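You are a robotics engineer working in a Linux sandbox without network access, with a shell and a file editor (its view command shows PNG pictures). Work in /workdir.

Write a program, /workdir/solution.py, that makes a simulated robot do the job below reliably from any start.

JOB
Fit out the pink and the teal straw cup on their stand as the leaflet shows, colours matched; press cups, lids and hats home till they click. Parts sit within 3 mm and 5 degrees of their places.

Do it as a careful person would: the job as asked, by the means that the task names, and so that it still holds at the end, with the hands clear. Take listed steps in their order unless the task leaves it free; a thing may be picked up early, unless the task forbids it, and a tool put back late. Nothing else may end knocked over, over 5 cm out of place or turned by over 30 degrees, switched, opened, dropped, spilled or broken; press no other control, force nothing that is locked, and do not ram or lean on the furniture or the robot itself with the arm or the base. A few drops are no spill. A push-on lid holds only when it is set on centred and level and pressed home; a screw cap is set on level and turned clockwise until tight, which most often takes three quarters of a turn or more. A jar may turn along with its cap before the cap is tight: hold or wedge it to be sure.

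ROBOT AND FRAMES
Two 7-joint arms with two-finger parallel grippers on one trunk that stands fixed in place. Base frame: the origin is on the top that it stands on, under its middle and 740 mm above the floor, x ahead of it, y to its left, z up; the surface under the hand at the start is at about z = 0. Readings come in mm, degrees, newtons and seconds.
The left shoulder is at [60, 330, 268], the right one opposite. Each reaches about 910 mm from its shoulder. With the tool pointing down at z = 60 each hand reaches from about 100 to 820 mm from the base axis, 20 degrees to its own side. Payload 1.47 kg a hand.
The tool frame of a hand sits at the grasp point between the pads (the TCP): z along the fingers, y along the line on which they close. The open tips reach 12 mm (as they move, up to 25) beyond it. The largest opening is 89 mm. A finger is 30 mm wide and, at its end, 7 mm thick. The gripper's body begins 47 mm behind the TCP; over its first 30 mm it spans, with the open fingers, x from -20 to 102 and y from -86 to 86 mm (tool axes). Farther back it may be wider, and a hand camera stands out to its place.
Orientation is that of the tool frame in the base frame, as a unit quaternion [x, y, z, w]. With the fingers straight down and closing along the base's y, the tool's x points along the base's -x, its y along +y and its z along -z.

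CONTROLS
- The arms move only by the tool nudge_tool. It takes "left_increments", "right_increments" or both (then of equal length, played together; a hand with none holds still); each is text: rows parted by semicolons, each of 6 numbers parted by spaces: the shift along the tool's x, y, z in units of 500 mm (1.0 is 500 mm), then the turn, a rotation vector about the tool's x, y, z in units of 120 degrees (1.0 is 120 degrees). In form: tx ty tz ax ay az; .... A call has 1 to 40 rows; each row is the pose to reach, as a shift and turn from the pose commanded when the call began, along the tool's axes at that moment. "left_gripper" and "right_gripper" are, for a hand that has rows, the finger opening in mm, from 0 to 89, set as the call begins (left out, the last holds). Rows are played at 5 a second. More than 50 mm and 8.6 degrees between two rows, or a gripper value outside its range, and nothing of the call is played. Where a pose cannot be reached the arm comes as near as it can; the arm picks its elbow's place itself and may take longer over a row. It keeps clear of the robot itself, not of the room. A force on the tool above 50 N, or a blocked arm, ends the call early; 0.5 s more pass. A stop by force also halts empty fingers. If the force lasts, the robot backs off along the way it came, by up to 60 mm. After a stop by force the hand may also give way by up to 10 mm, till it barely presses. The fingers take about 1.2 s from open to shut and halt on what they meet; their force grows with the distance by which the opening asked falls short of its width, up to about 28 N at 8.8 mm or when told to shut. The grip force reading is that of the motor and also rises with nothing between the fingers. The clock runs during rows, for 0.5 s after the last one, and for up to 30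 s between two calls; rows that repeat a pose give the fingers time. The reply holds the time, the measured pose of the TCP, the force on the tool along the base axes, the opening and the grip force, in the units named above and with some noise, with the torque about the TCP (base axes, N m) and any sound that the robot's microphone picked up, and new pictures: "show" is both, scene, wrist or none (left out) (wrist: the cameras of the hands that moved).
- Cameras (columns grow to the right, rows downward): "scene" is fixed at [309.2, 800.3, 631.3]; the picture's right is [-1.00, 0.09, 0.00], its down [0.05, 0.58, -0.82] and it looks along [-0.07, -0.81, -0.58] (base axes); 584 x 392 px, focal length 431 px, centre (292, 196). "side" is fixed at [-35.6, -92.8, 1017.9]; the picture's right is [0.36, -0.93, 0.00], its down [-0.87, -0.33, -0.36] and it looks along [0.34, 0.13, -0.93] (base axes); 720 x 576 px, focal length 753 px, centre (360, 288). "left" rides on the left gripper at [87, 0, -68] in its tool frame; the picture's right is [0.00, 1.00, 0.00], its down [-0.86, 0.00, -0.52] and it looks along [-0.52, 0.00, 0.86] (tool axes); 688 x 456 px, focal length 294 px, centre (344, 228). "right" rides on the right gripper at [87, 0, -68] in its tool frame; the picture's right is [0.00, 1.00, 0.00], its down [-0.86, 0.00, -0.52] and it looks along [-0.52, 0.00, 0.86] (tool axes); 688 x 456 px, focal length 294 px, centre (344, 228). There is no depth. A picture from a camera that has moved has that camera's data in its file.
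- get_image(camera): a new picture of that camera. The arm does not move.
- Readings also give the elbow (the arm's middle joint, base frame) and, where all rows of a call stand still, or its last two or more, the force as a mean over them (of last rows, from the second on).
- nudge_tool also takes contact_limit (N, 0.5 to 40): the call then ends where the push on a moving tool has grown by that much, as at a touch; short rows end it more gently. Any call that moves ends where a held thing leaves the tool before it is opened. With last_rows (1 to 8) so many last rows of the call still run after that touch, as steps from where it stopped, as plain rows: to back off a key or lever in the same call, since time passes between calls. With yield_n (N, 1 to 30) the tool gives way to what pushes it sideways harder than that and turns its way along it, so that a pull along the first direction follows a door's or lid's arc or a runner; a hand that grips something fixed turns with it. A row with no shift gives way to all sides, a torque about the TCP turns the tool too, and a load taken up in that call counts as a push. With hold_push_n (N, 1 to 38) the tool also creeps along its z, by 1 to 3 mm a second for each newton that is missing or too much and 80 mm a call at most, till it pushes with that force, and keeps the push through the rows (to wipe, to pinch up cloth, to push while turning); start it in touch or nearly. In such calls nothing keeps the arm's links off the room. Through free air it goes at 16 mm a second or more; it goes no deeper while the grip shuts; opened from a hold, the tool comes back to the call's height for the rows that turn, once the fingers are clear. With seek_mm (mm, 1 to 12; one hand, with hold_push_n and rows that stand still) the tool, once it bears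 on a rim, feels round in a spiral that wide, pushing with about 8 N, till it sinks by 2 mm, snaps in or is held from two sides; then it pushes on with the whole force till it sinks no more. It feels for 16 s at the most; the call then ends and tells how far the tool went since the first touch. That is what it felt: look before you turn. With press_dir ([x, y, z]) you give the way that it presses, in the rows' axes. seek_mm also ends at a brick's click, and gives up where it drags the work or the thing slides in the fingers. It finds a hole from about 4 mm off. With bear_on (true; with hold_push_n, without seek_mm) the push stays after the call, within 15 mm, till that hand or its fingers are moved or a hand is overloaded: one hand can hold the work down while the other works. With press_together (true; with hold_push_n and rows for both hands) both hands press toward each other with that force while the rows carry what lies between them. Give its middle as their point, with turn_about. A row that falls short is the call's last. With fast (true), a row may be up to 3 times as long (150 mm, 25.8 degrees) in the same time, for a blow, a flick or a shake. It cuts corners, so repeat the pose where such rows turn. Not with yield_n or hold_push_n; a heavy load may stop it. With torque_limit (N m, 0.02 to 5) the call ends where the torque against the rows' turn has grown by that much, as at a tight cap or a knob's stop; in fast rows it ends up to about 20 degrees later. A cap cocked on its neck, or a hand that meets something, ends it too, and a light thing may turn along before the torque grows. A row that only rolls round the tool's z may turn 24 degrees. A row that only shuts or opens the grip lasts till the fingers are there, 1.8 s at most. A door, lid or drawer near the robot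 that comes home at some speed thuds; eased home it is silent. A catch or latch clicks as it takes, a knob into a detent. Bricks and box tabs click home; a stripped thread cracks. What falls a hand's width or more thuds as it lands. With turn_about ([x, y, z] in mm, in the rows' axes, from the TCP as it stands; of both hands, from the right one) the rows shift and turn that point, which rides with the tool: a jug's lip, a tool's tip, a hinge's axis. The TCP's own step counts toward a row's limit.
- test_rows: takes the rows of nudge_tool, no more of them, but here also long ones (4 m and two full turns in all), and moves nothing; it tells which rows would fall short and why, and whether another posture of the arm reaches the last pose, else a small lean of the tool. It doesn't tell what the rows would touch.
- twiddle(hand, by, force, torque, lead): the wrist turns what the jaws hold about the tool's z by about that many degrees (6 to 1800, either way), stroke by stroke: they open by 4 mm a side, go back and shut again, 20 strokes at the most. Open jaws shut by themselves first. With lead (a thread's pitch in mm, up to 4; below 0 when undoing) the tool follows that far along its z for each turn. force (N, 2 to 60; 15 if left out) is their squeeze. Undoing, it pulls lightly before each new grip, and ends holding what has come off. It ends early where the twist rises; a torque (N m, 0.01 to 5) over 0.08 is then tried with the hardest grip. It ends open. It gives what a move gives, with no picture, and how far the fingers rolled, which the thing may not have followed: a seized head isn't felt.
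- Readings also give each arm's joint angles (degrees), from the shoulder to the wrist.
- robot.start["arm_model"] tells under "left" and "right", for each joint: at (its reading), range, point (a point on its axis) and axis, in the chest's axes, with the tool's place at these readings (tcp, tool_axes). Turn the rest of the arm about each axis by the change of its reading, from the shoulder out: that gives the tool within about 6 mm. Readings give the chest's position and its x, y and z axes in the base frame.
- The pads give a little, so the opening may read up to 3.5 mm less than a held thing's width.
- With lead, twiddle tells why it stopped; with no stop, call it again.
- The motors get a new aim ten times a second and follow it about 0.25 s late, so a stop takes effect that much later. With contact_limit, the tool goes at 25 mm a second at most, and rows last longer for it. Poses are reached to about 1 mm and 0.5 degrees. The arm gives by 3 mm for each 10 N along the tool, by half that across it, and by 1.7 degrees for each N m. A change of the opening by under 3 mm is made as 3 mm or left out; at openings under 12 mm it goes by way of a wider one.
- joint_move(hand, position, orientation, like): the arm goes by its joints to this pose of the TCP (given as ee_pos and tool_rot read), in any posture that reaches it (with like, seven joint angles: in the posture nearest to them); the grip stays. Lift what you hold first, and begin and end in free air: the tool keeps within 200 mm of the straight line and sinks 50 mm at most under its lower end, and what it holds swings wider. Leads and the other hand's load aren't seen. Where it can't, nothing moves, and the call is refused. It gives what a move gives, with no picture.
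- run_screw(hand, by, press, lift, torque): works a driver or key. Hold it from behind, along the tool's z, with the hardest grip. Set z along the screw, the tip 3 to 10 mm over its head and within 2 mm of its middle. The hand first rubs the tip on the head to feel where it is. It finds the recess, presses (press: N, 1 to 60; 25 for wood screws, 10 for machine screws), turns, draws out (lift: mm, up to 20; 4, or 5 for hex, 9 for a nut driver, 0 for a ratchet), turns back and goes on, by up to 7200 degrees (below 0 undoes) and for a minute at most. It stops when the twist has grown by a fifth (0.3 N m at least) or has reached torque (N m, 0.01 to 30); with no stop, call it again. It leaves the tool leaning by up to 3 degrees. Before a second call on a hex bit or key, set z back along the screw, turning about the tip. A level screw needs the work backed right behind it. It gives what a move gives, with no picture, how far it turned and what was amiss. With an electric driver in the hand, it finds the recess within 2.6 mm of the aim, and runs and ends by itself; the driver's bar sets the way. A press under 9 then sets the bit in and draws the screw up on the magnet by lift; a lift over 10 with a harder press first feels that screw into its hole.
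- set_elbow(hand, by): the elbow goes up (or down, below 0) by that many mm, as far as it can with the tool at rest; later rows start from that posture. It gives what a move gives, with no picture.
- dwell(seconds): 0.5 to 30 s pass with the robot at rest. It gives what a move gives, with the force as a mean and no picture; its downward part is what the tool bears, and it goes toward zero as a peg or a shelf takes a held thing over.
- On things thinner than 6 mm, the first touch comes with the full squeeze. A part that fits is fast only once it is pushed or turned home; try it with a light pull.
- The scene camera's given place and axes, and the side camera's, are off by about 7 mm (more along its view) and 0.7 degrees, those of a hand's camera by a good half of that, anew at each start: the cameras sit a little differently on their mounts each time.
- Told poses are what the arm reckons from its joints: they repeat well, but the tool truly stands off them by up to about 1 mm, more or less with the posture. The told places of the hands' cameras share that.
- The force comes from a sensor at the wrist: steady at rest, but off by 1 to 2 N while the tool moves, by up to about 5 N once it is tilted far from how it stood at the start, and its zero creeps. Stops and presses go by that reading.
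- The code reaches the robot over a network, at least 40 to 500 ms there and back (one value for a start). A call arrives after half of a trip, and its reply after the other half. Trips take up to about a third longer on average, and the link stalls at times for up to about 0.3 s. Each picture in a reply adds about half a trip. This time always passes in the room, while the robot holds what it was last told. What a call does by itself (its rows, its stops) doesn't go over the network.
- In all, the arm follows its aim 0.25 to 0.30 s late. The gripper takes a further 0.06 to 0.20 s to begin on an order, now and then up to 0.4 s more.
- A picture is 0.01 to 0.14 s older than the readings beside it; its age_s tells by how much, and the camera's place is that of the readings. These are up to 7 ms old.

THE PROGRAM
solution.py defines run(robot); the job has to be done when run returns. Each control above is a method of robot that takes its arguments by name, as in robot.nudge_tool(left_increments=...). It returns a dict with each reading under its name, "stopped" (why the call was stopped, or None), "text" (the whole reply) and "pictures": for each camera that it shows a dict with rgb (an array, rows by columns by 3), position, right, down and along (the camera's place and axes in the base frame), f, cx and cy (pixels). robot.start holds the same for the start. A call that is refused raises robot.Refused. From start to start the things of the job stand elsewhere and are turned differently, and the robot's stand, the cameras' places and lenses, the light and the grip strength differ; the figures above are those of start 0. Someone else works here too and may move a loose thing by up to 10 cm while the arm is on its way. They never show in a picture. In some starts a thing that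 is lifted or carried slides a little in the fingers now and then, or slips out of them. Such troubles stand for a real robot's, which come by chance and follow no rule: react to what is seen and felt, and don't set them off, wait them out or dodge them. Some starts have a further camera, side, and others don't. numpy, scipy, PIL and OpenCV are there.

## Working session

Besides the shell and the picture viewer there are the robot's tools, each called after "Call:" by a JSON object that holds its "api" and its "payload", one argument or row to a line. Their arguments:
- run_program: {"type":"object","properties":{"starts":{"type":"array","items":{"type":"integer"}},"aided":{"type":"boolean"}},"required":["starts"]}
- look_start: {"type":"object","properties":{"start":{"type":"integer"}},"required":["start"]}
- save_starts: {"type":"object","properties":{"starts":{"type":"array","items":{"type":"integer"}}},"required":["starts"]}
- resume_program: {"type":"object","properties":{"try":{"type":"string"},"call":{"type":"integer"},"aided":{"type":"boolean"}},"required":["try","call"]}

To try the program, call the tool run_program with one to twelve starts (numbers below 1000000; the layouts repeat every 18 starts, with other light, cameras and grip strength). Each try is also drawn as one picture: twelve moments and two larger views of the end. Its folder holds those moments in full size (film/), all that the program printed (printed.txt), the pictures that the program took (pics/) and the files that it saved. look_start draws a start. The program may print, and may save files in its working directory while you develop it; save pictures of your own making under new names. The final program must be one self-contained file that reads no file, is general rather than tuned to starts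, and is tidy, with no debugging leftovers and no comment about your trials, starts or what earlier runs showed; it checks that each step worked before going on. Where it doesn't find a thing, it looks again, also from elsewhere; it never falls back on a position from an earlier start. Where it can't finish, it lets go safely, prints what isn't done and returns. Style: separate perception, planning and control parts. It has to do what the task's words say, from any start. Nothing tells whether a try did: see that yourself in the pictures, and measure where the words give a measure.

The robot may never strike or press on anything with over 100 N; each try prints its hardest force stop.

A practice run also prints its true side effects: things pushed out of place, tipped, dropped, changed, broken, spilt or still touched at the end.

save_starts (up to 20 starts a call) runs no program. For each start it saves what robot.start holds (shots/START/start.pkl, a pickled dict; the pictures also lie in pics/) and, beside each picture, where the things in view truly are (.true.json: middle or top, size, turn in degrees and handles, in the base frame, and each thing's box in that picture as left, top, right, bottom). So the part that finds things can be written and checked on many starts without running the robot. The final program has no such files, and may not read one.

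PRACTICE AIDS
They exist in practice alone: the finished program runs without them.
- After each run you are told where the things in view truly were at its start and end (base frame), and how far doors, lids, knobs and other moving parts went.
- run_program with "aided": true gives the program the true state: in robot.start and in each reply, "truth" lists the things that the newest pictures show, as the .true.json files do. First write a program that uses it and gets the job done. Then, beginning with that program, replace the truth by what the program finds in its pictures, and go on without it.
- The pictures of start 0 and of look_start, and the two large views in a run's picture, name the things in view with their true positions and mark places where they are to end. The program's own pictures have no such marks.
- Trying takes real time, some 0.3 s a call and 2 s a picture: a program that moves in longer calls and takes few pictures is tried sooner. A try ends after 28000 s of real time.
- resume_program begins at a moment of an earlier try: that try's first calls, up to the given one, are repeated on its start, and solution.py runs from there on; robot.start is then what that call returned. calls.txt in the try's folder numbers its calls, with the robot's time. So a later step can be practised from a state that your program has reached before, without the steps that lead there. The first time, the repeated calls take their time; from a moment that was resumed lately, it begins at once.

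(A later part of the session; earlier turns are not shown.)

```bash
cd /workdir && cat src/40_perception.py src/47_tracking.py
```

```text
# =====================================================================================
# Perception: pictures, and the fitting of models to their edges
# =====================================================================================

TINT = np.array([0.58, -1.0, 0.42], np.float32)   # Above 0 on pink, below on teal, 0 on wood.
TINT_SIGNS = {PINK: 1.0, TEAL: -1.0}
LENS_SPREADS = np.r_[3.0, 3.0, 6.0, np.full(3, np.radians(0.35))]
VIEW_SPREADS = np.r_[np.full(3, 0.4), np.full(3, np.radians(0.08))]


@dataclass(eq=False)
class Lens:
    """What is known of a hand camera: its true pose in its told frame, and its colour cast."""
    error: np.ndarray = field(default_factory=lambda: np.eye(4))
    gains: np.ndarray = None


def grey_gains(rgb):
    """Gains that make the picture's pale surfaces neutral."""
    pixels = rgb[::4, ::4].reshape(-1, 3).astype(np.float32)
    pixels = pixels[(pixels.min(1) > 70) & (pixels.max(1) < 245)]
    shares = pixels / pixels.mean(1, keepdims=True)
    cast = np.ones(3, np.float32)
    for tolerance in (0.2, 0.12, 0.08):
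        pale = np.abs(shares - cast).max(1) < tolerance
        cast = np.median(shares[pale], axis=0) if pale.any() else cast
    return 1 / cast


def screened(points, eye, spheres):
    """Which points lie behind, or nearly behind, one of the spheres."""
    offsets = spheres[:, :3] - points[:, None]
    along = np.einsum('nki,ni->nk', offsets, unit(eye - points))
    nearest = np.clip(along, 0, np.linalg.norm(eye - points, axis=1)[:, None])
    aside = np.einsum('nki,nki->nk', offsets, offsets) - nearest * (2 * along - nearest)
    return (aside < (spheres[:, 3] + 2.0) ** 2).any(1)


class View:
    """A picture from a hand camera, with the pose of that hand. screens are the spheres of
    the robot that may be in the way."""

    def __init__(self, picture, lens, tool, screens):
        self.told = tool @ CAMERA_MOUNT
        self.focal, self.centre = picture['f'], np.array([picture['cx'], picture['cy']]) - 0.5
        self.lens, self.tool, self.screens = lens, tool, screens
        if lens.gains is None:
            lens.gains = grey_gains(picture['rgb'])
        self.rgb = cv2.GaussianBlur(picture['rgb'] * lens.gains, (0, 0), 0.55)
        self.size = np.array(self.rgb.shape[1::-1])

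    @property
    def camera(self):
        return self.told @ self.lens.error

    def project(self, points):
        """Pixels and depths."""
        camera = self.camera
        local = (points - camera[:3, 3]) @ camera[:3, :3]
        depth = np.maximum(local[..., 2], 1e-3)
        return self.centre + self.focal * local[..., :2] / depth[..., None], depth

    def rays(self, pixels):
        local = np.concatenate([(pixels - self.centre) / self.focal,
                                np.ones_like(pixels[..., :1])], -1)
        return unit(local @ self.camera[:3, :3].T)

    def inside(self, pixels, margin=0.0):
        return ((pixels >= margin) & (pixels <= self.size - 1 - margin)).all(-1)

    def hidden(self, points, things):
        """Which points the robot or the things hide."""
        eye = self.camera[:3, 3]
        to_eye, lengths = unit(eye - points), np.linalg.norm(eye - points, axis=1)
        hidden = screened(points, eye, self.screens)
        for thing in things:
            back = inverse(thing.pose)
            starts, ways = apply(back, points), to_eye @ back[:3, :3].T
            ways[np.abs(ways) < 1e-9] = 1e-9
            walls = (np.array([thing.shape.low, thing.shape.high])[:, None] - starts) / ways
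            enter = np.maximum(walls.min(0).max(1), 0.8)
            leave = np.minimum(walls.max(0).min(1), lengths)
            rays = np.flatnonzero((enter < leave) & ~hidden)
            travel = enter[rays]
            while len(rays):
                gap = thing.shape.distance(starts[rays] + ways[rays] * travel[:, None])
                hidden[rays[gap < -0.25]] = True
                travel = travel + np.maximum(gap, 0) + 1.2
                going = (gap >= -0.25) & (travel < leave[rays])
                rays, travel = rays[going], travel[going]
        return hidden


@dataclass
class Contour:
    """The edge points of a thing that a view shows, and what lies on their two sides."""
    view: View
    thing: Thing
    points: np.ndarray      # In the thing's frame.
    across: np.ndarray      # In the picture, toward the inner side.
    inner: np.ndarray
    outer: np.ndarray       # -1 where the background shows.
    shade: np.ndarray       # 1 where the inner side is the brighter, -1 where the darker.


def contour_of(thing, view, things, spacing=3.0):
    edges, pose = thing.shape.edges, thing.pose
    eye = apply(inverse(pose), [view.camera[:3, 3]])[0]
    facing = np.einsum('nki,ni->nk', edges.normals, unit(eye - edges.point))
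    rises = edges.normals @ pose[2, :3]
    first = np.where((facing > 0).all(1), rises.argmax(1), facing.argmax(1))
    rows = np.arange(len(first))
    inner, outer = edges.materials[rows, first], edges.materials[rows, 1 - first]
    convex = np.sum(edges.normals[:, 0] * edges.inward[:, 1], axis=1) < 1e-6
    silhouette = (facing.max(1) > 0) & (facing.min(1) <= 0) & convex
    crease = (facing.min(1) > 0.1) & ((inner != outer) | (np.ptp(rises, axis=1) > 0.55))
    pixels, depth = view.project(apply(pose, edges.point))
    chosen = np.flatnonzero((silhouette | crease) & view.inside(pixels, 5) & (depth > 20))
    ahead = view.project(apply(pose, edges.point[chosen] + 0.1 * edges.tangent[chosen]))[0]
    ahead -= pixels[chosen]
    across = unit(ahead[:, ::-1] * [1, -1])
    toward = np.where(silhouette[chosen, None], -edges.normals[chosen].sum(1),
                      edges.inward[chosen, first[chosen]])
    beside = view.project(apply(pose, edges.point[chosen] + 0.1 * unit(toward)))[0] - pixels[chosen]
    across *= np.sign(np.sum(across * beside, axis=1))[:, None]
    drawn_out = np.linalg.norm(ahead, axis=1) * depth[chosen] / view.focal > 0.025
    chosen, across = chosen[drawn_out], across[drawn_out]
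    cells = np.c_[np.floor(pixels[chosen] / spacing), np.round(across)]
    sparse = np.unique(cells, axis=0, return_index=True)[1]
    chosen, across = chosen[sparse], across[sparse]
    seen = ~view.hidden(apply(pose, edges.point[chosen]), things)
    chosen, across = chosen[seen], across[seen]
    inner, outer = (np.where(side == PAINT, thing.colour or WHITE, side) for side in (inner, outer))
    shade = np.where(crease | (rises[rows, first] > 0.5), 1.0, -1.0)
    return Contour(view, thing, edges.point[chosen], across, inner[chosen],
                   np.where(silhouette & (outer != HOLLOW), -1, outer)[chosen], shade[chosen])


def tint_sign(materials, colour):
    signs = np.select([materials == PINK, materials == TEAL], [1.0, -1.0], 0.0)
    return np.where(materials == GLITTER, TINT_SIGNS.get(colour, 0.0), signs)[:, None]


def edge_strengths(contour, colours):
    """How well each place on the search lines looks like the edge that the model has there."""
    slopes = colours[:, 4:] - colours[:, :-4]
    slopes = (slopes[:, 1:-1] + colours[:, 4:-2] - colours[:, 2:-4]) / 1.6
    outside, inside = colours[:, :-6], colours[:, 6:]
    scale = colours.mean((1, 2))[:, None] + 25
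    tint_slope, light_slope = slopes @ TINT / scale, slopes.mean(-1) / scale
    any_slope = np.linalg.norm(slopes, axis=-1) / scale / np.sqrt(3)
    inner_sign = tint_sign(contour.inner, contour.thing.colour)
    outer_sign = tint_sign(contour.outer, contour.thing.colour)
    tinted_inside, tinted_outside = (np.clip(inner_sign * (side @ TINT) / (side.mean(-1) + 15) / 0.3,
                                             0, 1) for side in (inside, outside))
    colour_edge = np.sign(inner_sign - outer_sign) * tint_slope
    shading = contour.shade[:, None] * light_slope * tinted_inside * tinted_outside ** 2
    inner, outer = contour.inner[:, None], contour.outer[:, None]
    whiteness = (inside.min(-1) / (inside.max(-1) + 1)) ** 2
    return np.select(
        [(inner_sign != 0) & (inner == outer), (inner == GLITTER) & (outer < 0),
         (inner_sign != 0) & (outer < 0), inner_sign != outer_sign,
         (inner == WHITE) & (contour.shade[:, None] > 0), inner == WHITE, inner == BLACK,
         outer == HOLLOW, inner == HOLLOW],
        [1.2 * shading, np.maximum(colour_edge, 0) + 0.4 * any_slope,
         np.maximum(colour_edge * tinted_inside, 1.2 * shading), colour_edge,
         np.where(light_slope > 0, any_slope, 0) * whiteness, 0.6 * any_slope * whiteness,
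         -light_slope * (outer < 0) * (inside.max(-1) < 75), light_slope, 0 * light_slope],
        0.7 * any_slope)


def find_edges(contour, reach):
    """Where the picture has each edge, within reach pixels of the model's, and how clearly."""
    view = contour.view
    pixels = view.project(apply(contour.thing.pose, contour.points))[0]
    steps = np.arange(-np.ceil(2 * reach) - 4, np.ceil(2 * reach) + 5) / 2
    lines = pixels[:, None] + steps[:, None] * contour.across[:, None]
    along = contour.across[:, None, ::-1] * [1, -1]
    colours = np.mean([cv2.remap(view.rgb, (lines + side * along).astype(np.float32), None,
                                 cv2.INTER_LINEAR, borderMode=cv2.BORDER_REPLICATE)
                       for side in (-1.2, 0, 1.2)], axis=0)
    strengths = edge_strengths(contour, colours)
    before, here, after = strengths[:, :-2], strengths[:, 1:-1], strengths[:, 2:]
    steps = steps[4:-4]
    peaks = np.where((here >= before) & (here > after), np.clip(here, 0, None), 0)
    rows = np.arange(len(pixels))
    best = (np.sqrt(peaks) * np.exp(-0.7 * (steps / reach) ** 2)).argmax(1)
    before, here, after = before[rows, best], here[rows, best], after[rows, best]
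    offsets = steps[best] + 0.25 * (before - after) / np.minimum(before - 2 * here + after, -1e-6)
    clearness = np.clip((peaks[rows, best] - 0.025) / 0.12, 0, 1)
    return pixels + np.where(clearness > 0, offsets, 0)[:, None] * contour.across, clearness


@dataclass
class Belief:
    """Where a thing is expected, and how firmly: the inverse covariance of its twist."""
    thing: Thing
    pose: np.ndarray
    firmness: np.ndarray
    views: list = None      # The only views to look for it in, if not in all.
    riders: tuple = ()      # Things that are fixed to it.


def belief(thing, across=10.0, up=10.0, tilt=10.0, yaw=10.0, axes=np.eye(3), pivot=(0, 0, 0),
           spin=0.0):
    """A belief in a thing's present pose, with spreads in mm and degrees along the given axes.
    It turns about the pivot, a point of its own, and by spin about its own z besides."""
    spreads = np.r_[np.broadcast_to(across, 2), up, np.radians(np.r_[np.broadcast_to(tilt, 2), yaw])]
    modes = np.c_[np.kron(np.eye(2), axes) * spreads, np.r_[0, 0, 0, thing.pose[:3, 2] * np.radians(spin)]]
    modes[:3] += np.cross(thing.pose[:3, :3] @ pivot, modes[3:].T).T
    return Belief(thing, thing.pose, np.linalg.inv(modes @ modes.T))


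@dataclass
class Fit:
    """The share of a thing's expected edges that were found, their count and its covariance."""
    support: float
    count: int
    covariance: np.ndarray

    @property
    def merit(self):
        return self.support * self.count ** 0.3

    def refutes(self, least):
        """Whether many edges should have shown, and no more than this share did."""
        return self.count >= ENOUGH_EDGES and self.support <= least


ENOUGH_EDGES = 40
EDGE_NOISE = 0.7    # In pixels.


def edge_rates(contour, found, origin):
    """The distances from the model's edges to those found, and their rates of change
    with a twist of the thing about the origin and with a twist of the lens."""
    view, points = contour.view, apply(contour.thing.pose, contour.points)
    pixels, depth = view.project(points)
    slant = np.sum(contour.across * (pixels - view.centre), axis=1)
    local = np.c_[view.focal * contour.across, -slant] / depth[:, None]
    pull = local @ view.camera[:3, :3].T
    return (np.sum((found - pixels) * contour.across, axis=1),
            np.c_[pull, np.cross(points - origin, pull)],
            -np.c_[local, np.cross(apply(inverse(view.camera), points), local)])


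def fit(beliefs, views, others=(), reaches=(6, 4, 2.5, 1.5, 1.5), lenses=(), keep_shifts=False):
    """Moves the things, and the given lenses, till the models' edges lie on the pictures'.
    Each view may shift a little, since the arms know their poses only so well."""
    things = [each.thing for each in beliefs]
    carriers = {thing: each.thing for each in beliefs for thing in (each.thing, *each.riders)}
    mounts = {thing: inverse(carrier.pose) @ thing.pose for thing, carrier in carriers.items()}
    scene = list(dict.fromkeys([*carriers, *others]))
    copies = {view: copy(view) for each in beliefs for view in each.views or views}
    items = [*things, *lenses, *copies.values()]
    slots = {item: np.arange(6 * k, 6 * k + 6) for k, item in enumerate(items)}
    for reach in reaches:
        contours = [contour_of(thing, copies[view], scene) for each in beliefs
                    for thing in (each.thing, *each.riders) for view in each.views or views]
        matches = [(each, *find_edges(each, reach)) for each in contours if len(each.points)]
        for width in (0.8 * reach, 0.5 * reach, 0.4 * reach):
            priors = [(each.thing, each.firmness, twist_between(each.thing.pose, each.pose))
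                      for each in beliefs]
            priors += [(lens, np.diag(LENS_SPREADS ** -2), twist_between(lens.error, np.eye(4)))
                       for lens in lenses]
            priors += [(shifted, np.diag(VIEW_SPREADS ** -2),
                        twist_between(np.eye(4), inverse(shifted.told) @ view.told))
                       for view, shifted in copies.items()]
            matrix, vector, tallies = normal_equations(priors, matches, width, slots, carriers)
            step = np.linalg.solve(matrix, vector)
            poses = {thing: twisted(thing.pose, step[slots[thing]]) for thing in things}
            for thing, carrier in carriers.items():
                thing.pose = twisted(poses[carrier] @ mounts[thing], np.zeros(6))
            for lens in lenses:
                lens.error = lens.error @ twisted(np.eye(4), step[slots[lens]])
            for shifted in copies.values():
                shifted.told = shifted.told @ twisted(np.eye(4), step[slots[shifted]])
    if keep_shifts:
        for view, shifted in copies.items():
            view.told = shifted.told
    covariance = np.linalg.inv(matrix)
    return [Fit(tallies[thing][0] / max(tallies[thing][1], 1), int(tallies[thing][1]),
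                covariance[np.ix_(slots[thing], slots[thing])]) for thing in things]


def fit_widely(expected, motions, views, others, favour=1.04, possible=None):
    """Fits a thing from where it is expected and from where each motion would bring it.
    It is left at the best possible result, with some favour for the first."""
    things = (expected.thing, *expected.riders)
    starts, results = [thing.pose for thing in things], []
    for motion in (np.eye(4), *motions):
        for thing, start in zip(things, starts):
            thing.pose = motion @ start
        found = fit([replace(expected, pose=motion @ expected.pose)], views, others,
                    (6, 4, 2.5, 1.5))[0]
        if not results or possible is None or possible(expected.thing):
            results.append((found.merit * (1 if results else favour), found,
                            [thing.pose for thing in things]))
    best = max(results, key=lambda result: result[0])
    _, found, poses = best if best[1].count > ENOUGH_EDGES / 2 else results[0]
    for thing, pose in zip(things, poses):
        thing.pose = pose
    return found


def ring_of(radius, count=6):
    """Level shifts to all sides."""
    angles = np.arange(count) * 2 * np.pi / count
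    return pose_of(position=radius * np.c_[np.cos(angles), np.sin(angles), 0 * angles])


def normal_equations(priors, matches, width, slots, carriers):
    """One robust least-squares step, and for each thing its edges found and expected."""
    matrix, vector = np.zeros((6 * len(slots),) * 2), np.zeros(6 * len(slots))
    for item, firmness, pull in priors:
        matrix[np.ix_(slots[item], slots[item])] += firmness
        vector[slots[item]] += firmness @ pull
    tallies = {thing: np.zeros(2) for thing in carriers.values()}
    for contour, found, clearness in matches:
        thing = carriers[contour.thing]
        misses, rates, view_rates = edge_rates(contour, found, thing.pose[:3, 3])
        index = np.concatenate([slots[item] for item in (thing, contour.view, contour.view.lens)
                                if item in slots])
        rates = np.hstack([rates, view_rates, view_rates])[:, :len(index)]
        weights = clearness / (1 + (misses / width) ** 2) ** 2 / EDGE_NOISE ** 2
        matrix[np.ix_(index, index)] += rates.T @ (rates * weights[:, None])
        vector[index] += rates.T @ (misses * weights)
        tallies[thing] += clearness @ np.exp(-(misses / 1.1) ** 2), len(misses)
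    return matrix, vector, tallies


# =====================================================================================
# Perception: keeping track of things
# =====================================================================================

STRAW_PIVOT = Z * 110   # Where a fitted straw passes through the lid.


def steady(thing):
    """A thing that seems to rest nearly on an end or on its side does so exactly."""
    axis = thing.pose[:3, 2]
    for rest in (Z, -Z, unit(axis * [1, 1, 0])):
        if thing.name != 'straw' and degrees_between(axis, rest) < 3:
            thing.pose = aligned(thing.pose, rest, thing.shape.middle)


def resting_belief(thing):
    if thing.name in ('stand', 'board'):
        return belief(thing, 3, 0.3, 0.05, 2)
    upright = abs(thing.pose[2, 2]) > 0.999
    yaw = 0.1 if upright and not KINDS[thing.name].period else 6
    return belief(thing, 3, 0.3 if upright else 0.8, 0.15 if upright else 2, yaw,
                  pivot=thing.shape.middle)


def still_there(thing, views, things, least=FIRM_SUPPORT):
    """Whether the views show a thing about where it was, None if they cannot tell.
    If they show it well, its pose is brought up to date."""
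    views = views_of(thing.middle, views, 3)
    if not views:
        return None
    others, trial = [each for each in things if each is not thing], replace(thing)
    found = fit_widely(resting_belief(trial), reversals(trial), views, others)
    if found.refutes(GOOD_SUPPORT):
        trial = replace(thing)
        found = fit_widely(resting_belief(trial), ring_of(5), views, others)
    note('still', thing, trial, found)  #DEV
    if found.count < ENOUGH_EDGES:
        return None
    if found.support > FIRM_SUPPORT:
        thing.pose = trial.pose
    return not found.refutes(least)


def pad_contact(grip, pinch):
    """The point of a held part that lies between the middles of the pads."""
    middle = apply(inverse(grip @ pinch.frame), [Z * (tip_depth(pinch.width) - 12)])[0]
    return apply(pinch.frame, [Z * np.clip(middle[2], pinch.bottom, pinch.top)])[0]


def width_between_pads(part, tool, opening):
    """How far apart a part at its pose would keep the pads."""
    x, y, z = apply(inverse(tool) @ part.pose, part.shape.edges.point).T
    tip = tip_depth(opening)
    between = y[(np.abs(x) < PAD_HALF_WIDTH + 1) & (z < tip + 1) & (z > tip - PAD_LENGTH)]
    return np.ptp(between) if len(between) else 0.0


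def held_belief(part, tool, pinch):
    """The pads fix a held part across themselves; along them it may have slid and turned."""
    return belief(part, (2, 0.5), 2, (0.7, 3), 0.7, tool[:3, :3], pad_contact(part.grip, pinch),
                  spin=3 if KINDS[part.name].period else 0)


def follow_slide(part, tool, opening, pinch, views, things):
    """Finds a held part in the fingers, also if it has slid there; its fit."""
    others, trial = [each for each in things if each is not part], replace(part)
    pivot = tool @ shift(*apply(part.grip, [pad_contact(part.grip, pinch)])[0])
    lean = min(11, 400 / part.shape.reach)
    for leans in ((0,), (-lean, lean), lean * np.array([-4, -3, -2, 0, 2, 3, 4])):
        motions = [pivot @ shift(aside, 0, deeper) @ turn(Y, degrees) @ inverse(pivot)
                   for aside, deeper, degrees in product((-6, 0, 6), (-6, 0, 6, 12), leans)]
        found = fit_widely(held_belief(trial, tool, pinch), motions, views, others,
                           1.04 if len(views) > 1 else 1.25,
                           lambda slid: width_between_pads(slid, tool, opening) > opening - 1.2)
        if found.support > 0.55:
            break
    note('held', _tw(part.pose, trial.pose), found, _true(trial))  #DEV
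    if found.support > FIRM_SUPPORT:
        part.pose, part.grip = trial.pose, inverse(tool) @ trial.pose
    return found


def stack_beliefs(stack):
    """Beliefs in the things that carry the next part. stack maps names to the stand and to the
    parts fitted on one of its seats."""
    beliefs = [belief(stack['stand'], 1.5, 0.3, 0.05, 1)]
    column = [stack[name] for name in ('boot', 'cup', 'lid') if name in stack]
    if column:
        beliefs.append(replace(belief(column[0], 1.5, 0.3, 0.1, 0.1), riders=column[1:]))
    if 'straw' in stack:
        upright = replace(stack['straw'], pose=aligned(stack['straw'].pose, Z, STRAW_PIVOT))
        beliefs.append(replace(belief(upright, 0.6, 0.3, 1.0, 0.1, pivot=STRAW_PIVOT),
                               thing=stack['straw']))
    return beliefs


def follow_stack(stack, views, things):
    """Finds the fitted parts again, which have some play, and aligns the views with them."""
    square_up(stack)
    for expected in stack_beliefs(stack)[1:]:
        fit_widely(expected, ring_of(2.2), views, things)
    fit(stack_beliefs(stack), views, things, keep_shifts=True)


def see_together(part, tool, opening, pinch, stack, views, things):
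    """Finds a held part and the stack under it; whether the views bear both out."""
    follow_stack(stack, views, things)
    follow_slide(part, tool, opening, pinch, views, things)
    before = part.pose  #DEV
    fits = fit([held_belief(part, tool, pinch), *stack_beliefs(stack)], views, things, (3, 2, 1.5))
    note_lineup(part, before, stack, fits)  #DEV
    part.grip = inverse(tool) @ part.pose
    return not any(each.refutes(0.25) for each in fits)


def find_fitted(part, views, things):
    """Finds a part near the place where it was fitted; its fit."""
    kind = KINDS[part.name]
    expected = belief(part, 1.5, 2, 0.8, 3 if kind.period else 0.1,
                      pivot=STRAW_PIVOT * (kind.name == 'straw'))
    return fit_widely(expected, [shift(z=3), shift(z=6), *ring_of(2), *ring_of(5, 8)], views, things)


def square_up(stack):
    """Puts the fitted parts at the heights, and on the axes, that their fits allow."""
    stand = stack['stand']
    stand.pose = shift(*stand.pose[:2, 3]) @ turn(Z, heading(stand.pose))
    for name, part in stack.items():
        kind = KINDS[name]
        if name in ('cup', 'lid'):
            part.pose = moved(part.pose, stack[kind.mate].pose[:3, 3] - part.pose[:3, 3])
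        if name == 'straw':
            part.pose = moved(part.pose, stack['lid'].middle - apply(part.pose, [STRAW_PIVOT])[0])
        elif name != 'hat':
            part.pose = aligned(part.pose, Z)
        if kind.mate:
            part.pose = moved(part.pose, Z * (STAND_TOP + kind.seat - part.pose[2, 3]))
```

```bash
cd /workdir && cat src/45_search.py src/60_control.py
```

```text
# =====================================================================================
# Perception: finding things
# =====================================================================================

LEAST_SUPPORT, FIRM_SUPPORT, GOOD_SUPPORT = 0.28, 0.3, 0.42   # Shares of edges that are found.


def material_maps(view):
    """For each material, how surely each pixel shows it."""
    rgb = view.rgb
    light, pale = rgb.mean(2), rgb.min(2)
    tint = rgb @ TINT / (light + 15)
    neutral = ramp((rgb.max(2) - pale) / (light + 15), 0.32, 0.18)
    ground = cv2.morphologyEx(pale, cv2.MORPH_OPEN, np.ones((19, 19), np.uint8))
    return {PINK: ramp(tint, 0.12, 0.28), TEAL: ramp(tint, -0.1, -0.24),
            WHITE: neutral * ramp((pale - ground) / (ground + 20), 0.12, 0.3),
            WOOD: ramp((rgb[..., 0] - rgb[..., 2]) / (light + 15), 0.25, 0.42)
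            * ramp(np.abs(tint), 0.2, 0.1),
            STEEL: neutral * ramp(light / np.median(light), 0.75, 0.55)}


def covered(view, solids, grow=2):
    """The pixels that these solids, each given with its pose, cover."""
    mask = np.zeros(view.size[::-1], np.uint8)
    for solid, pose in solids:
        pixels, depth = view.project(apply(pose, solid.skin))
        for band in range(len(pixels) - 1):
            corners = pixels[band:band + 2][depth[band:band + 2] > 20]
            if len(corners) > 2:
                cv2.fillConvexPoly(mask, cv2.convexHull(np.round(corners).astype(np.int32)), 1)
    return cv2.dilate(mask, np.ones((2 * grow + 1,) * 2, np.uint8)) > 0


def robot_mask(view):
    mask = np.zeros(view.size[::-1], np.uint8)
    pixels, depth = view.project(view.screens[:, :3])
    radii = (view.screens[:, 3] + 2.5) * view.focal / depth
    for pixel, radius in zip(pixels[depth > 20], radii[depth > 20]):
        cv2.circle(mask, np.round(pixel).astype(int), int(radius * 1.15), 1, -1)
    return mask > 0


class Hull:
    """For cells of the room over the table, how well the views agree on a material there.
    What the known things cover in a picture counts neither for nor against."""

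    CELL = np.array([2.5, 2.5, 4.0])

    def __init__(self, views, known, low=(90, -640), high=(640, 680)):
        self.views, self.known = views, known
        self.low = np.array([*low, 2.0])
        self.counts = np.ceil((np.array([*high, 176.0]) - self.low) / self.CELL).astype(int)
        self.maps = [{material: image.astype(np.float16)
                      for material, image in material_maps(view).items()} for view in views]
        self.volumes = {}

    def volume(self, materials):
        """The agreement from 0 to 255, indexed by z, y and x."""
        if materials not in self.volumes:
            images = [self.evidence(view, maps, materials)
                      for view, maps in zip(self.views, self.maps)]
            self.volumes[materials] = np.zeros(self.counts[::-1], np.uint8)
            for level, sheet in enumerate(self.volumes[materials]):
                sums = sum(self.laid_out(*pair, level) for pair in zip(self.views, images))
                share, witnesses = sums[..., 0] / (sums[..., 1] + 1e-3), sums[..., 1]
                sheet[:] = 255 * share ** 2 * ramp(witnesses, -0.6, min(len(images), 2.5))
        return self.volumes[materials]

    def evidence(self, view, maps, materials):
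        """Two layers: where a view shows one of the materials, and where it could show one."""
        solids = [(solid, thing.pose) for thing in self.known for solid in thing.shape.solids
                  if not (thing.name == 'board' or thing.name == 'stand'
                          and solid.materials[0] == WHITE and materials != (WHITE,))]
        clear = ~(robot_mask(view) | covered(view, solids))
        shown = np.max([maps[each] for each in materials], 0)
        return np.dstack([shown * clear, clear]).astype(np.float32)

    def laid_out(self, view, image, level):
        camera = view.camera
        plane = np.array([X * self.CELL[0], Y * self.CELL[1],
                          self.low + Z * level * self.CELL[2] - camera[:3, 3]]).T
        lens = np.array([[view.focal, 0, view.centre[0]], [0, view.focal, view.centre[1]], Z])
        mapping = lens @ camera[:3, :3].T @ plane
        sheet = cv2.warpPerspective(image, mapping, self.counts[:2],
                                    flags=cv2.INTER_LINEAR | cv2.WARP_INVERSE_MAP)
        depth = mapping[2, 0] * np.arange(self.counts[0]) + mapping[2, 2]
        return sheet * (depth + mapping[2, 1] * np.arange(self.counts[1])[:, None] > 40)[..., None]

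    def match(self, template, pose, stride):
        """The best places for a template that stands at this pose over the origin: scores, poses."""
        steps = np.array([1, self.counts[0], self.counts[0] * self.counts[1]])
        cells = [np.round((apply(pose, points) - Z * self.low[2]) / self.CELL).astype(int)
                 for _, _, points in template]
        for part in cells:
            part[:, 2] = np.clip(part[:, 2], 0, self.counts[2] - 1)
        volume = self.volume(template[0][0])
        places = []
        for x, y, z in cells[0][:3]:
            rows, columns = np.nonzero(volume[z] > 25)
            places.append((columns - x) // stride * stride + (rows - y) // stride * stride * steps[1])
        places = np.unique(np.concatenate(places))
        scores = sum(weight / 255 * self.volume(materials).take(places[:, None] + part @ steps,
                                                                mode='clip').mean(1)
                     for (materials, weight, _), part in zip(template, cells))
        found = []
        spots = np.c_[places % steps[1], places // steps[1], 0 * places] * self.CELL + self.low * [1, 1, 0]
        while len(found) < 3 and len(places) and scores.max() > 0.08:
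            best = scores.argmax()
            found.append((scores[best], moved(pose, spots[best])))
            scores[np.linalg.norm(spots - spots[best], axis=1) < 15] = 0
        return found


@lru_cache(maxsize=None)
def template_of(kind, tilt, colour):
    """Sets of points in and beside a thing at rest: (materials, weight, points) for each."""
    shape, lean = kind.shape, turn(X, tilt)
    random = np.random.default_rng(0)
    near = shape.edges.point[random.integers(len(shape.edges.point), size=15000)]
    points = np.vstack([random.uniform(shape.low - 8, shape.high + 8, (15000, 3)),
                        near + random.normal(0, 3, near.shape)])
    points = points[np.sort(np.unique(np.floor(points / 1.5), axis=0, return_index=True)[1])]
    points = random.permutation(points)
    distances = shape.distance(points)
    inside, beside = points[distances < -0.3], points[(distances > 3) & (distances < 7)]
    shadow = cKDTree(apply(lean, points[distances < 0])[:, :2])
    standing = apply(lean, beside)
    beside = beside[(shadow.query(standing[:, :2])[0] > 3.5)
                    & (standing[:, 2] > np.median(apply(lean, inside)[:, 2]) - 3)][:60]
    made = shape.edges.materials[cKDTree(shape.edges.point).query(inside)[1], 0]
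    if kind.name == 'stand':
        within = points[(distances > 3) & (np.hypot(np.abs(points[:, 0]) - SEAT_OFFSETS[TEAL], points[:, 1]) < 26)
                        & (np.abs(points[:, 2] - 21) < 4)]
        return ([((each,), 0.5, inside[made == each][:40]) for each in (PINK, TEAL)]
                + [((PINK, TEAL), -1.0, within[:40])])
    if kind.name == 'board':
        rim = inside[(np.abs(inside[:, :2]).max(1) > 108) & (inside[:, 2] < BOARD_TOP)]
        outside = random.uniform(-140, 140, (600, 3)) * [1, 1, 0] + Z * BOARD_TOP
        return [((WOOD,), 1.0, rim[:70]),
                ((WOOD,), -1.0, outside[np.abs(outside).max(1) > 128][:70])]
    if kind.name == 'charm':
        return [((WHITE,), 1.0, inside[:60]), ((WHITE,), -0.7, beside)]
    if kind.name == 'cup' and tilt == 0:
        mouth = points[(np.hypot(*points.T[:2]) < 22) & (np.abs(points[:, 2] - 112) < 4)]
        around = points[(np.abs(np.hypot(*points.T[:2]) - 30) < 2) & (points[:, 2] > 108)]
        return [((colour,), 0.4, mouth[:30] * [0.5, 0.5, 1] - Z * random.uniform(25, 70, (30, 1))),
                ((STEEL, WHITE), 1.0, mouth[:50]), ((STEEL, WHITE), -0.7, around[:50])]
    if kind.name == 'cup':
        return [((colour,), 1.0, inside[inside[:, 2] < 95][:80] * [0.85, 0.85, 1]),
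                ((colour,), -0.7, beside), ((colour,), -0.3, inside[inside[:, 2] > 100][:20])]
    if kind.name == 'hat':
        return [((colour,), 0.6, inside[(made == PAINT) & (inside[:, 2] > 8)][:40]),
                ((colour, WHITE, STEEL), 0.5, inside[:50]), ((WHITE,), 0.6, inside[made == WHITE][:40]),
                ((colour, WHITE), -1.0, beside)]
    return [((colour,), 1.0, inside[made == PAINT][:70]), ((colour,), -1.0, beside)]


def rest_poses(kind, tilt, height):
    """The poses over the origin at which a thing rests with this tilt."""
    lean = turn(X, tilt)
    points = apply(lean, kind.shape.edges.point)
    middle = (points.min(0) + points.max(0)) / 2
    period = 360 if tilt % 180 else kind.period
    step = np.clip(np.degrees(5.0 / np.abs(points - middle)[:, :2].max()), 3, 20)
    count = max(1, int(np.ceil(period / step)))
    return (turn(Z, np.arange(count) * period / count)
            @ shift(-middle[0], -middle[1], height - points[:, 2].min()) @ lean)


def views_of(point, views, count):
    """The nearest views that show a point."""
    showing = [view for view in views if view.inside(view.project(point[None])[0], 10)[0]]
    return sorted(showing, key=lambda view: np.linalg.norm(view.camera[:3, 3] - point))[:count]


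def likely_poses(kind, colour, hull, tilt, height, count):
    """The poses at one kind of rest that agree best with the hull, unlike one another."""
    template = template_of(kind, tilt, colour)
    stride = 2 if kind.name in ('board', 'cup') else 1
    matches = sorted((match for pose in rest_poses(kind, tilt, height)
                      for match in hull.match(template, pose, stride)), key=lambda match: -match[0])
    chosen, middle = [], [kind.shape.middle]
    for score, pose in matches:
        alike = sum(np.linalg.norm(apply(other, middle) - apply(pose, middle)) < 15
                    and degrees_between(other[:3, 2], pose[:3, 2]) < 30 for other in chosen)
        if alike < (3 if kind.name == 'charm' else 1) and score > 0.5 * matches[0][0]:
            chosen.append(pose)
        if len(chosen) == count:
            break
    return chosen


def reversals(thing):
    """If a part lies on its side, the motion that turns its coloured body end for end."""
    edges = thing.shape.edges
    heights = edges.point[np.isin(edges.materials, (PAINT, GLITTER)).any(1), 2]
    if abs(thing.pose[2, 2]) > 0.2 or not len(heights):
        return []
    centre = apply(thing.pose, [Z * (heights.min() + heights.max()) / 2])[0]
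    return [shift(*centre) @ turn(Z, 180) @ shift(*-centre)]


def candidates(kind, colour, hull, known, rests):
    """Things of a kind whose edges the pictures bear out: a list of (merit, thing)."""
    offers = []
    for tilt, height in rests:
        usual = (tilt, height) in kind.rests
        count = 9 if kind.name == 'charm' and tilt == 0 else 3 if usual else 2
        for pose in likely_poses(kind, colour, hull, tilt, height, count):
            thing = Thing(kind.name, kind.shape, pose, colour)
            views = views_of(thing.middle, hull.views, 5)
            if not views:
                continue
            lean = 1 if (kind.name, tilt) == ('straw', 0) else 5
            found = fit_widely(belief(thing, 4, 2, lean, 10, pivot=kind.shape.middle),
                               reversals(thing), views, known)
            if found.support > (LEAST_SUPPORT if usual else FIRM_SUPPORT) and found.count > 25:
                upside_down = 0.85 if tilt == 180 else 1.0
                offers.append((upside_down * found.support * (found.count / len(views)) ** 0.3, thing))
    return offers


def recognise(wanted, hull, known, rests_of=lambda kind: kind.rests):
    """Finds things, given as (name, colour), that might be taken for one another."""
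    offers = [(merit, (name, colour), thing) for name, colour in set(wanted) for merit, thing
              in candidates(KINDS[name], colour, hull, known, rests_of(KINDS[name]))]
    found, wanted = [], list(wanted)
    for _, want, thing in sorted(offers, key=lambda offer: -offer[0]):
        if want in wanted and not any(overlap(thing, other) for other in found + known):
            found.append(thing)
            wanted.remove(want)
    return found


def overlap(first, second):
    """Whether two things run too far into each other for both to be where they seem."""
    depths = second.distance(apply(first.pose, first.shape.surface(4.0)))
    if second.name in ('board', 'stand') and first.name != second.name:
        return np.mean(depths < -3) > 0.15
    return (np.mean(depths < -3) > 0.15 or np.mean(depths < 1.5) > 0.3
            or np.linalg.norm(first.middle - second.middle) < 14)


def find_leaflet(views):
    """The leaflet is the leaning sheet whose outline has the pale side within."""
    pale = [np.where(robot_mask(view), np.nan, np.log(view.rgb.min(2) + 10)) for view in views]

    def brighter_within(poses, points, inward):
        steps = []
        for view, image in zip(views, pale):
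            outside, inside = (cv2.remap(image, view.project(apply(poses, points + side * inward))[0]
                                         .astype(np.float32), None, cv2.INTER_LINEAR,
                                         borderValue=np.nan) for side in (-4.0, 3.0))
            paper = inside > np.nanmedian(image) - 0.1
            steps.append(np.clip(inside - outside, -0.1, 0.2 * paper))
        return (np.nansum(steps, 0) / (np.isfinite(steps).sum(0) + 0.5)).sum(1)

    foot = np.linspace((0, -205, 0), (0, 205, 0), 24)
    sides = [np.linspace((10, y, 0), (290, y, 0), 16) for y in (-210, 210)]
    poses = np.array([shift(x, y) @ lean for lean in turn(Z, np.arange(-24, 25)) @ turn(Y, -LEAFLET_LEAN)
                      for x in range(390, 620, 3) for y in range(-300, 301, 100)])
    poses = poses[np.argsort(-brighter_within(poses, foot, X))[:60]]
    poses = np.vstack([poses @ shift(y=aside) for aside in range(-90, 91, 4)])
    scores = (brighter_within(poses, foot, X) + brighter_within(poses, sides[0], Y)
              + brighter_within(poses, sides[1], -Y))
    leaflet = Thing('leaflet', LEAFLET, poses[scores.argmax()])
    return leaflet if scores.max() > 2.5 else None


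def calibrate_on_fingers(view):
    """Finds where a hand's camera sits from how it sees that hand's open fingers."""
    own = copy(view)
    own.screens = view.screens[:0]
    tips = Thing('fingers', OPEN_FINGER_TIPS, view.tool)
    contour = contour_of(tips, own, [tips])
    offsets = np.array(list(product(np.arange(-12, 12.1, 1.2), np.arange(-12, 12.1, 1.2),
                                    range(-15, 22, 3))))
    points = apply(view.tool, contour.points) - (offsets @ view.camera[:3, :3].T)[:, None]
    pixels = view.project(points)[0].astype(np.float32)
    light = np.minimum(cv2.GaussianBlur(view.rgb.max(2), (0, 0), 1.5), 100)
    outside, inside = (cv2.remap(light, pixels + side * contour.across.astype(np.float32), None,
                                 cv2.INTER_LINEAR, borderMode=cv2.BORDER_REPLICATE)
                       for side in (-3, 3))
    view.lens.error = view.lens.error @ shift(*offsets[(outside - inside).mean(1).argmax()])
    held_fast = replace(belief(tips, 0.05, 0.1, 0.05, 0.05), views=[own])
    fit([held_fast], [], (), (5, 4, 3, 2, 2), [view.lens])
    return held_fast


def calibrate(things, views, finger_beliefs):
    """Fits the things and the lenses together. Stand and boards lie flat on the table."""
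    beliefs = [belief(thing, 3, 1.5, 1 if thing.name == 'straw' else 4, 5) for thing in things]
    for each, thing in zip(beliefs, things):
        each.views = views_of(thing.middle, views, 8)
        if thing.name in ('stand', 'board'):
            each.pose = shift(*thing.pose[:2, 3]) @ turn(Z, heading(thing.pose))
            each.firmness = belief(thing, 5, 0.4, 0.05, 3).firmness
    fit(beliefs + finger_beliefs, views, (), (7, 5, 3.5, 2.5, 1.5, 1.5),
        list(dict.fromkeys(view.lens for view in views)))


def seat_board(board, things):
    """Gives a board the model of its side, turned so that its straw and charm are on their holders."""
    def misfit(option):
        holders = apply(option.pose, [solid.centre for solid in option.shape.solids[2:]])
        return sum(min([60.0] + [np.linalg.norm((thing.middle - holder)[:2])
                                 for thing in things if thing.name == name])
                   for name, holder in zip(('straw', 'charm'), holders)) + abs(heading(option.pose)) / 20

    options = [Thing('board', shape, board.pose @ quarter, colour)
               for colour, shape in BOARDS.items() for quarter in turn(Z, np.arange(4) * 90)]
    return min(options, key=misfit)


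def seat_straw(straw, boards):
    """A straw is hard to place from above; one that stands by a holder stands in it."""
    for board in boards:
        holder = board.pose @ shift(*board.shape.solids[2].centre[:2], BOARD_TOP)
        if np.linalg.norm(straw.middle - apply(holder, [STRAW.middle])[0]) < 20:
            straw.pose = holder


SEARCH_ROUNDS = [('board',), ('cup', 'handles', 'boot', 'lid'), ('straw', 'hat', 'charm')]


def find_parts(wanted, views, known):
    """Looks for the wanted (name, colour) pairs, the large things first."""
    found = []
    for names in SEARCH_ROUNDS:
        in_round = [want for want in wanted if want[0] in names]
        if in_round:
            found += recognise(in_round, Hull(views, known + found), known + found)
    return found


def find_strays(wanted, views, known):
    """Looks for parts that have fallen: into a place, onto a lid, or in any lean
    onto the table or the stand."""
    def perches(kind):
        return [(0, STAND_TOP + kind.seat)] + [(tilt, LID_TOP) for tilt, _ in kind.rests]

    def any_lean(_):
        return product(range(0, 181, 15), (LOOSE, STAND_TOP))

    wanted = [want for want in wanted if KINDS[want[0]].mate]
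    return (recognise(wanted, Hull(views, []), known, perches)
            or recognise(wanted, Hull(views, known), known, any_lean))


def find_stand(views, known):
    """Each view is tried alone, since the lenses are not yet known well enough to pair them."""
    kind = KINDS['stand']
    offers = [offer for view in views
              for offer in candidates(kind, None, Hull([view], known), known, kind.rests)]
    return max(offers, key=lambda offer: offer[0])[1] if offers else None


# =====================================================================================
# Control
# =====================================================================================

class Mishap(Exception):
    """Something did not go as planned; the step is to be looked at and tried again."""


class Microphone:
    """clicked tells whether a click has been heard since it was last set back."""
    clicked = False

    def listen(self, reply):
        self.clicked |= any(line.startswith('heard') and ('snap' in line or 'click' in line)
                            for line in reply['text'].splitlines())
        return reply


class Arm:
    """One arm with its hand and its camera. aim is the commanded pose, pose the measured."""

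    def __init__(self, robot, side, microphone):
        self.robot, self.side, self.microphone = robot, side, microphone
        self.chain = Chain(robot.start['arm_model'][side], robot.start['chest position'], side)
        self.lens, self.load = Lens(), None
        self.stroke = (0.0,)    # The shifts along z for which room is to be kept.
        self.read(robot.start)
        self.aim, self.opening = self.pose, self.width

    def read(self, reply):
        def value(name):
            return np.array(reply[f'{self.side}_{name}'], float)

        self.pose = pose_of(Rotation.from_quat(value('tool_rot')).as_matrix(), value('ee_pos'))
        self.posture = np.radians(value('joint angles'))
        self.force, self.width = value('contact_force'), float(value('gripper_width'))
        if 'commanded pose is now the measured one' in reply['text']:
            self.aim = self.pose
        if self.load is not None:
            self.load.pose = self.pose @ self.load.grip
        return self.microphone.listen(reply)

    def link_spheres(self):
        centres = self.chain.sphere_centres(self.chain.links(self.posture))[0]
        return np.c_[centres, self.chain.spheres[:, 3]]

    def spheres(self):
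        return np.vstack([self.link_spheres(), carried(self.pose, hand_spheres(self.width))])

    def room(self):
        """Spheres that the other arm has to keep clear of."""
        hand = coarse_hand(self.opening)
        if self.load is not None:
            hand = np.vstack([hand, (*apply(self.load.grip, [self.load.shape.middle])[0], 40)])
        links = self.link_spheres()
        moving = np.vstack([links[self.chain.owners >= 5], carried(self.pose, hand)])
        return np.vstack([links] + [carried(shift(z=rise), moving) for rise in self.stroke])

    def rows(self, poses):
        """Tool poses, written as a nudge takes them."""
        steps = inverse(self.aim) @ np.array(poses)
        rows = np.c_[steps[:, :3, 3] / 500,
                     Rotation.from_matrix(steps[:, :3, :3]).as_rotvec(degrees=True) / 120]
        return {f'{self.side}_increments': ';'.join(
            ' '.join(f'{number:.6f}' for number in row) for row in rows)}

    def play(self, poses, opening=None, **options):
        """One nudge through the given tool poses; why it ended early, or None."""
        if opening is not None:
            options[f'{self.side}_gripper'] = self.opening = float(opening)
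        reply = self.robot.nudge_tool(**self.rows(poses), **options)
        path, self.aim = [self.aim, *poses], poses[-1]
        self.read(reply)
        if 'as far along as the tool got' in reply['text']:
            self.aim = nearest_on(path, self.pose)
        if 'out of reach' in reply['text']:
            self.aim = self.pose
            return reply['stopped'] or 'out of reach'
        return reply['stopped']

    def move(self, goal, step, **options):
        """A straight move; why it ended early, or None. Empty fingers that come away from
        something which they touched go on."""
        for _ in range(12):
            poses = line_between(self.aim, goal, step)
            stopped = self.play(poses[:40], **options)
            if stopped and 'left the tool' in stopped:
                if self.load is not None:
                    raise Mishap(f'the {self.load.name} slipped out of the fingers')
            elif stopped or len(poses) <= 40:
                return stopped
        raise Mishap(f'the {self.side} arm does not get on')

    def glide(self, goal, step=30.0):
        """A straight move through free air."""
        stopped = self.move(goal, step)
        if stopped:
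            raise Mishap(f'the {self.side} arm was stopped: {stopped}')

    def feel(self, goal, limit, step=5.0):
        """A slow straight move that ends at a touch; whether it did."""
        return bool(self.move(goal, step, contact_limit=limit))

    def swing(self, posture, halvings=2):
        """A joint move to a posture; whether it got there. One that is refused, as happens near
        the robot's own body, is made in halves, and a short piece by rows along the same path."""
        tool = self.chain.tool(posture)[0]
        try:
            reply = self.robot.joint_move(
                hand=self.side, position=tool[:3, 3].tolist(),
                orientation=Rotation.from_matrix(tool[:3, :3]).as_quat().tolist(),
                like=np.degrees(posture).tolist())
        except self.robot.Refused:
            if not halvings:
                return self.trace(posture)
            return (self.swing((self.posture + posture) / 2, halvings - 1)
                    and self.swing(posture, halvings - 1))
        self.aim = tool
        if self.read(reply)['stopped']:
            raise Mishap(f'the {self.side} arm was stopped: {reply["stopped"]}')
        return True

    def trace(self, posture):
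        """Leads the tool along the path of a joint move; whether the arm could follow it."""
        stops = [self.aim, *self.chain.tool(np.linspace(self.posture, posture, 5)[1:])]
        poses = np.vstack([line_between(*ends, 20.0) for ends in zip(stops, stops[1:])])
        if len(poses) > 40 or 'short' in self.robot.test_rows(**self.rows(poses))['text']:
            return False
        return not self.play(poses) and np.abs(self.posture - posture).max() < np.radians(30)

    def set_fingers(self, opening):
        self.play([self.aim] * 2, opening)

    def wait(self, seconds=0.5):
        return self.read(self.robot.dwell(seconds=seconds))

    def view(self, picture, other):
        screens = np.vstack([carried(self.pose, finger_spheres(self.width)), other.spheres()])
        return View(picture, self.lens, self.pose, screens)

    def look(self, other):
        """Lets the arms come to rest and takes a picture with this hand's camera."""
        other.read(self.wait())
        reply = self.microphone.listen(self.robot.get_image(camera=self.side))
        return self.view(reply['pictures'][self.side], other)
```

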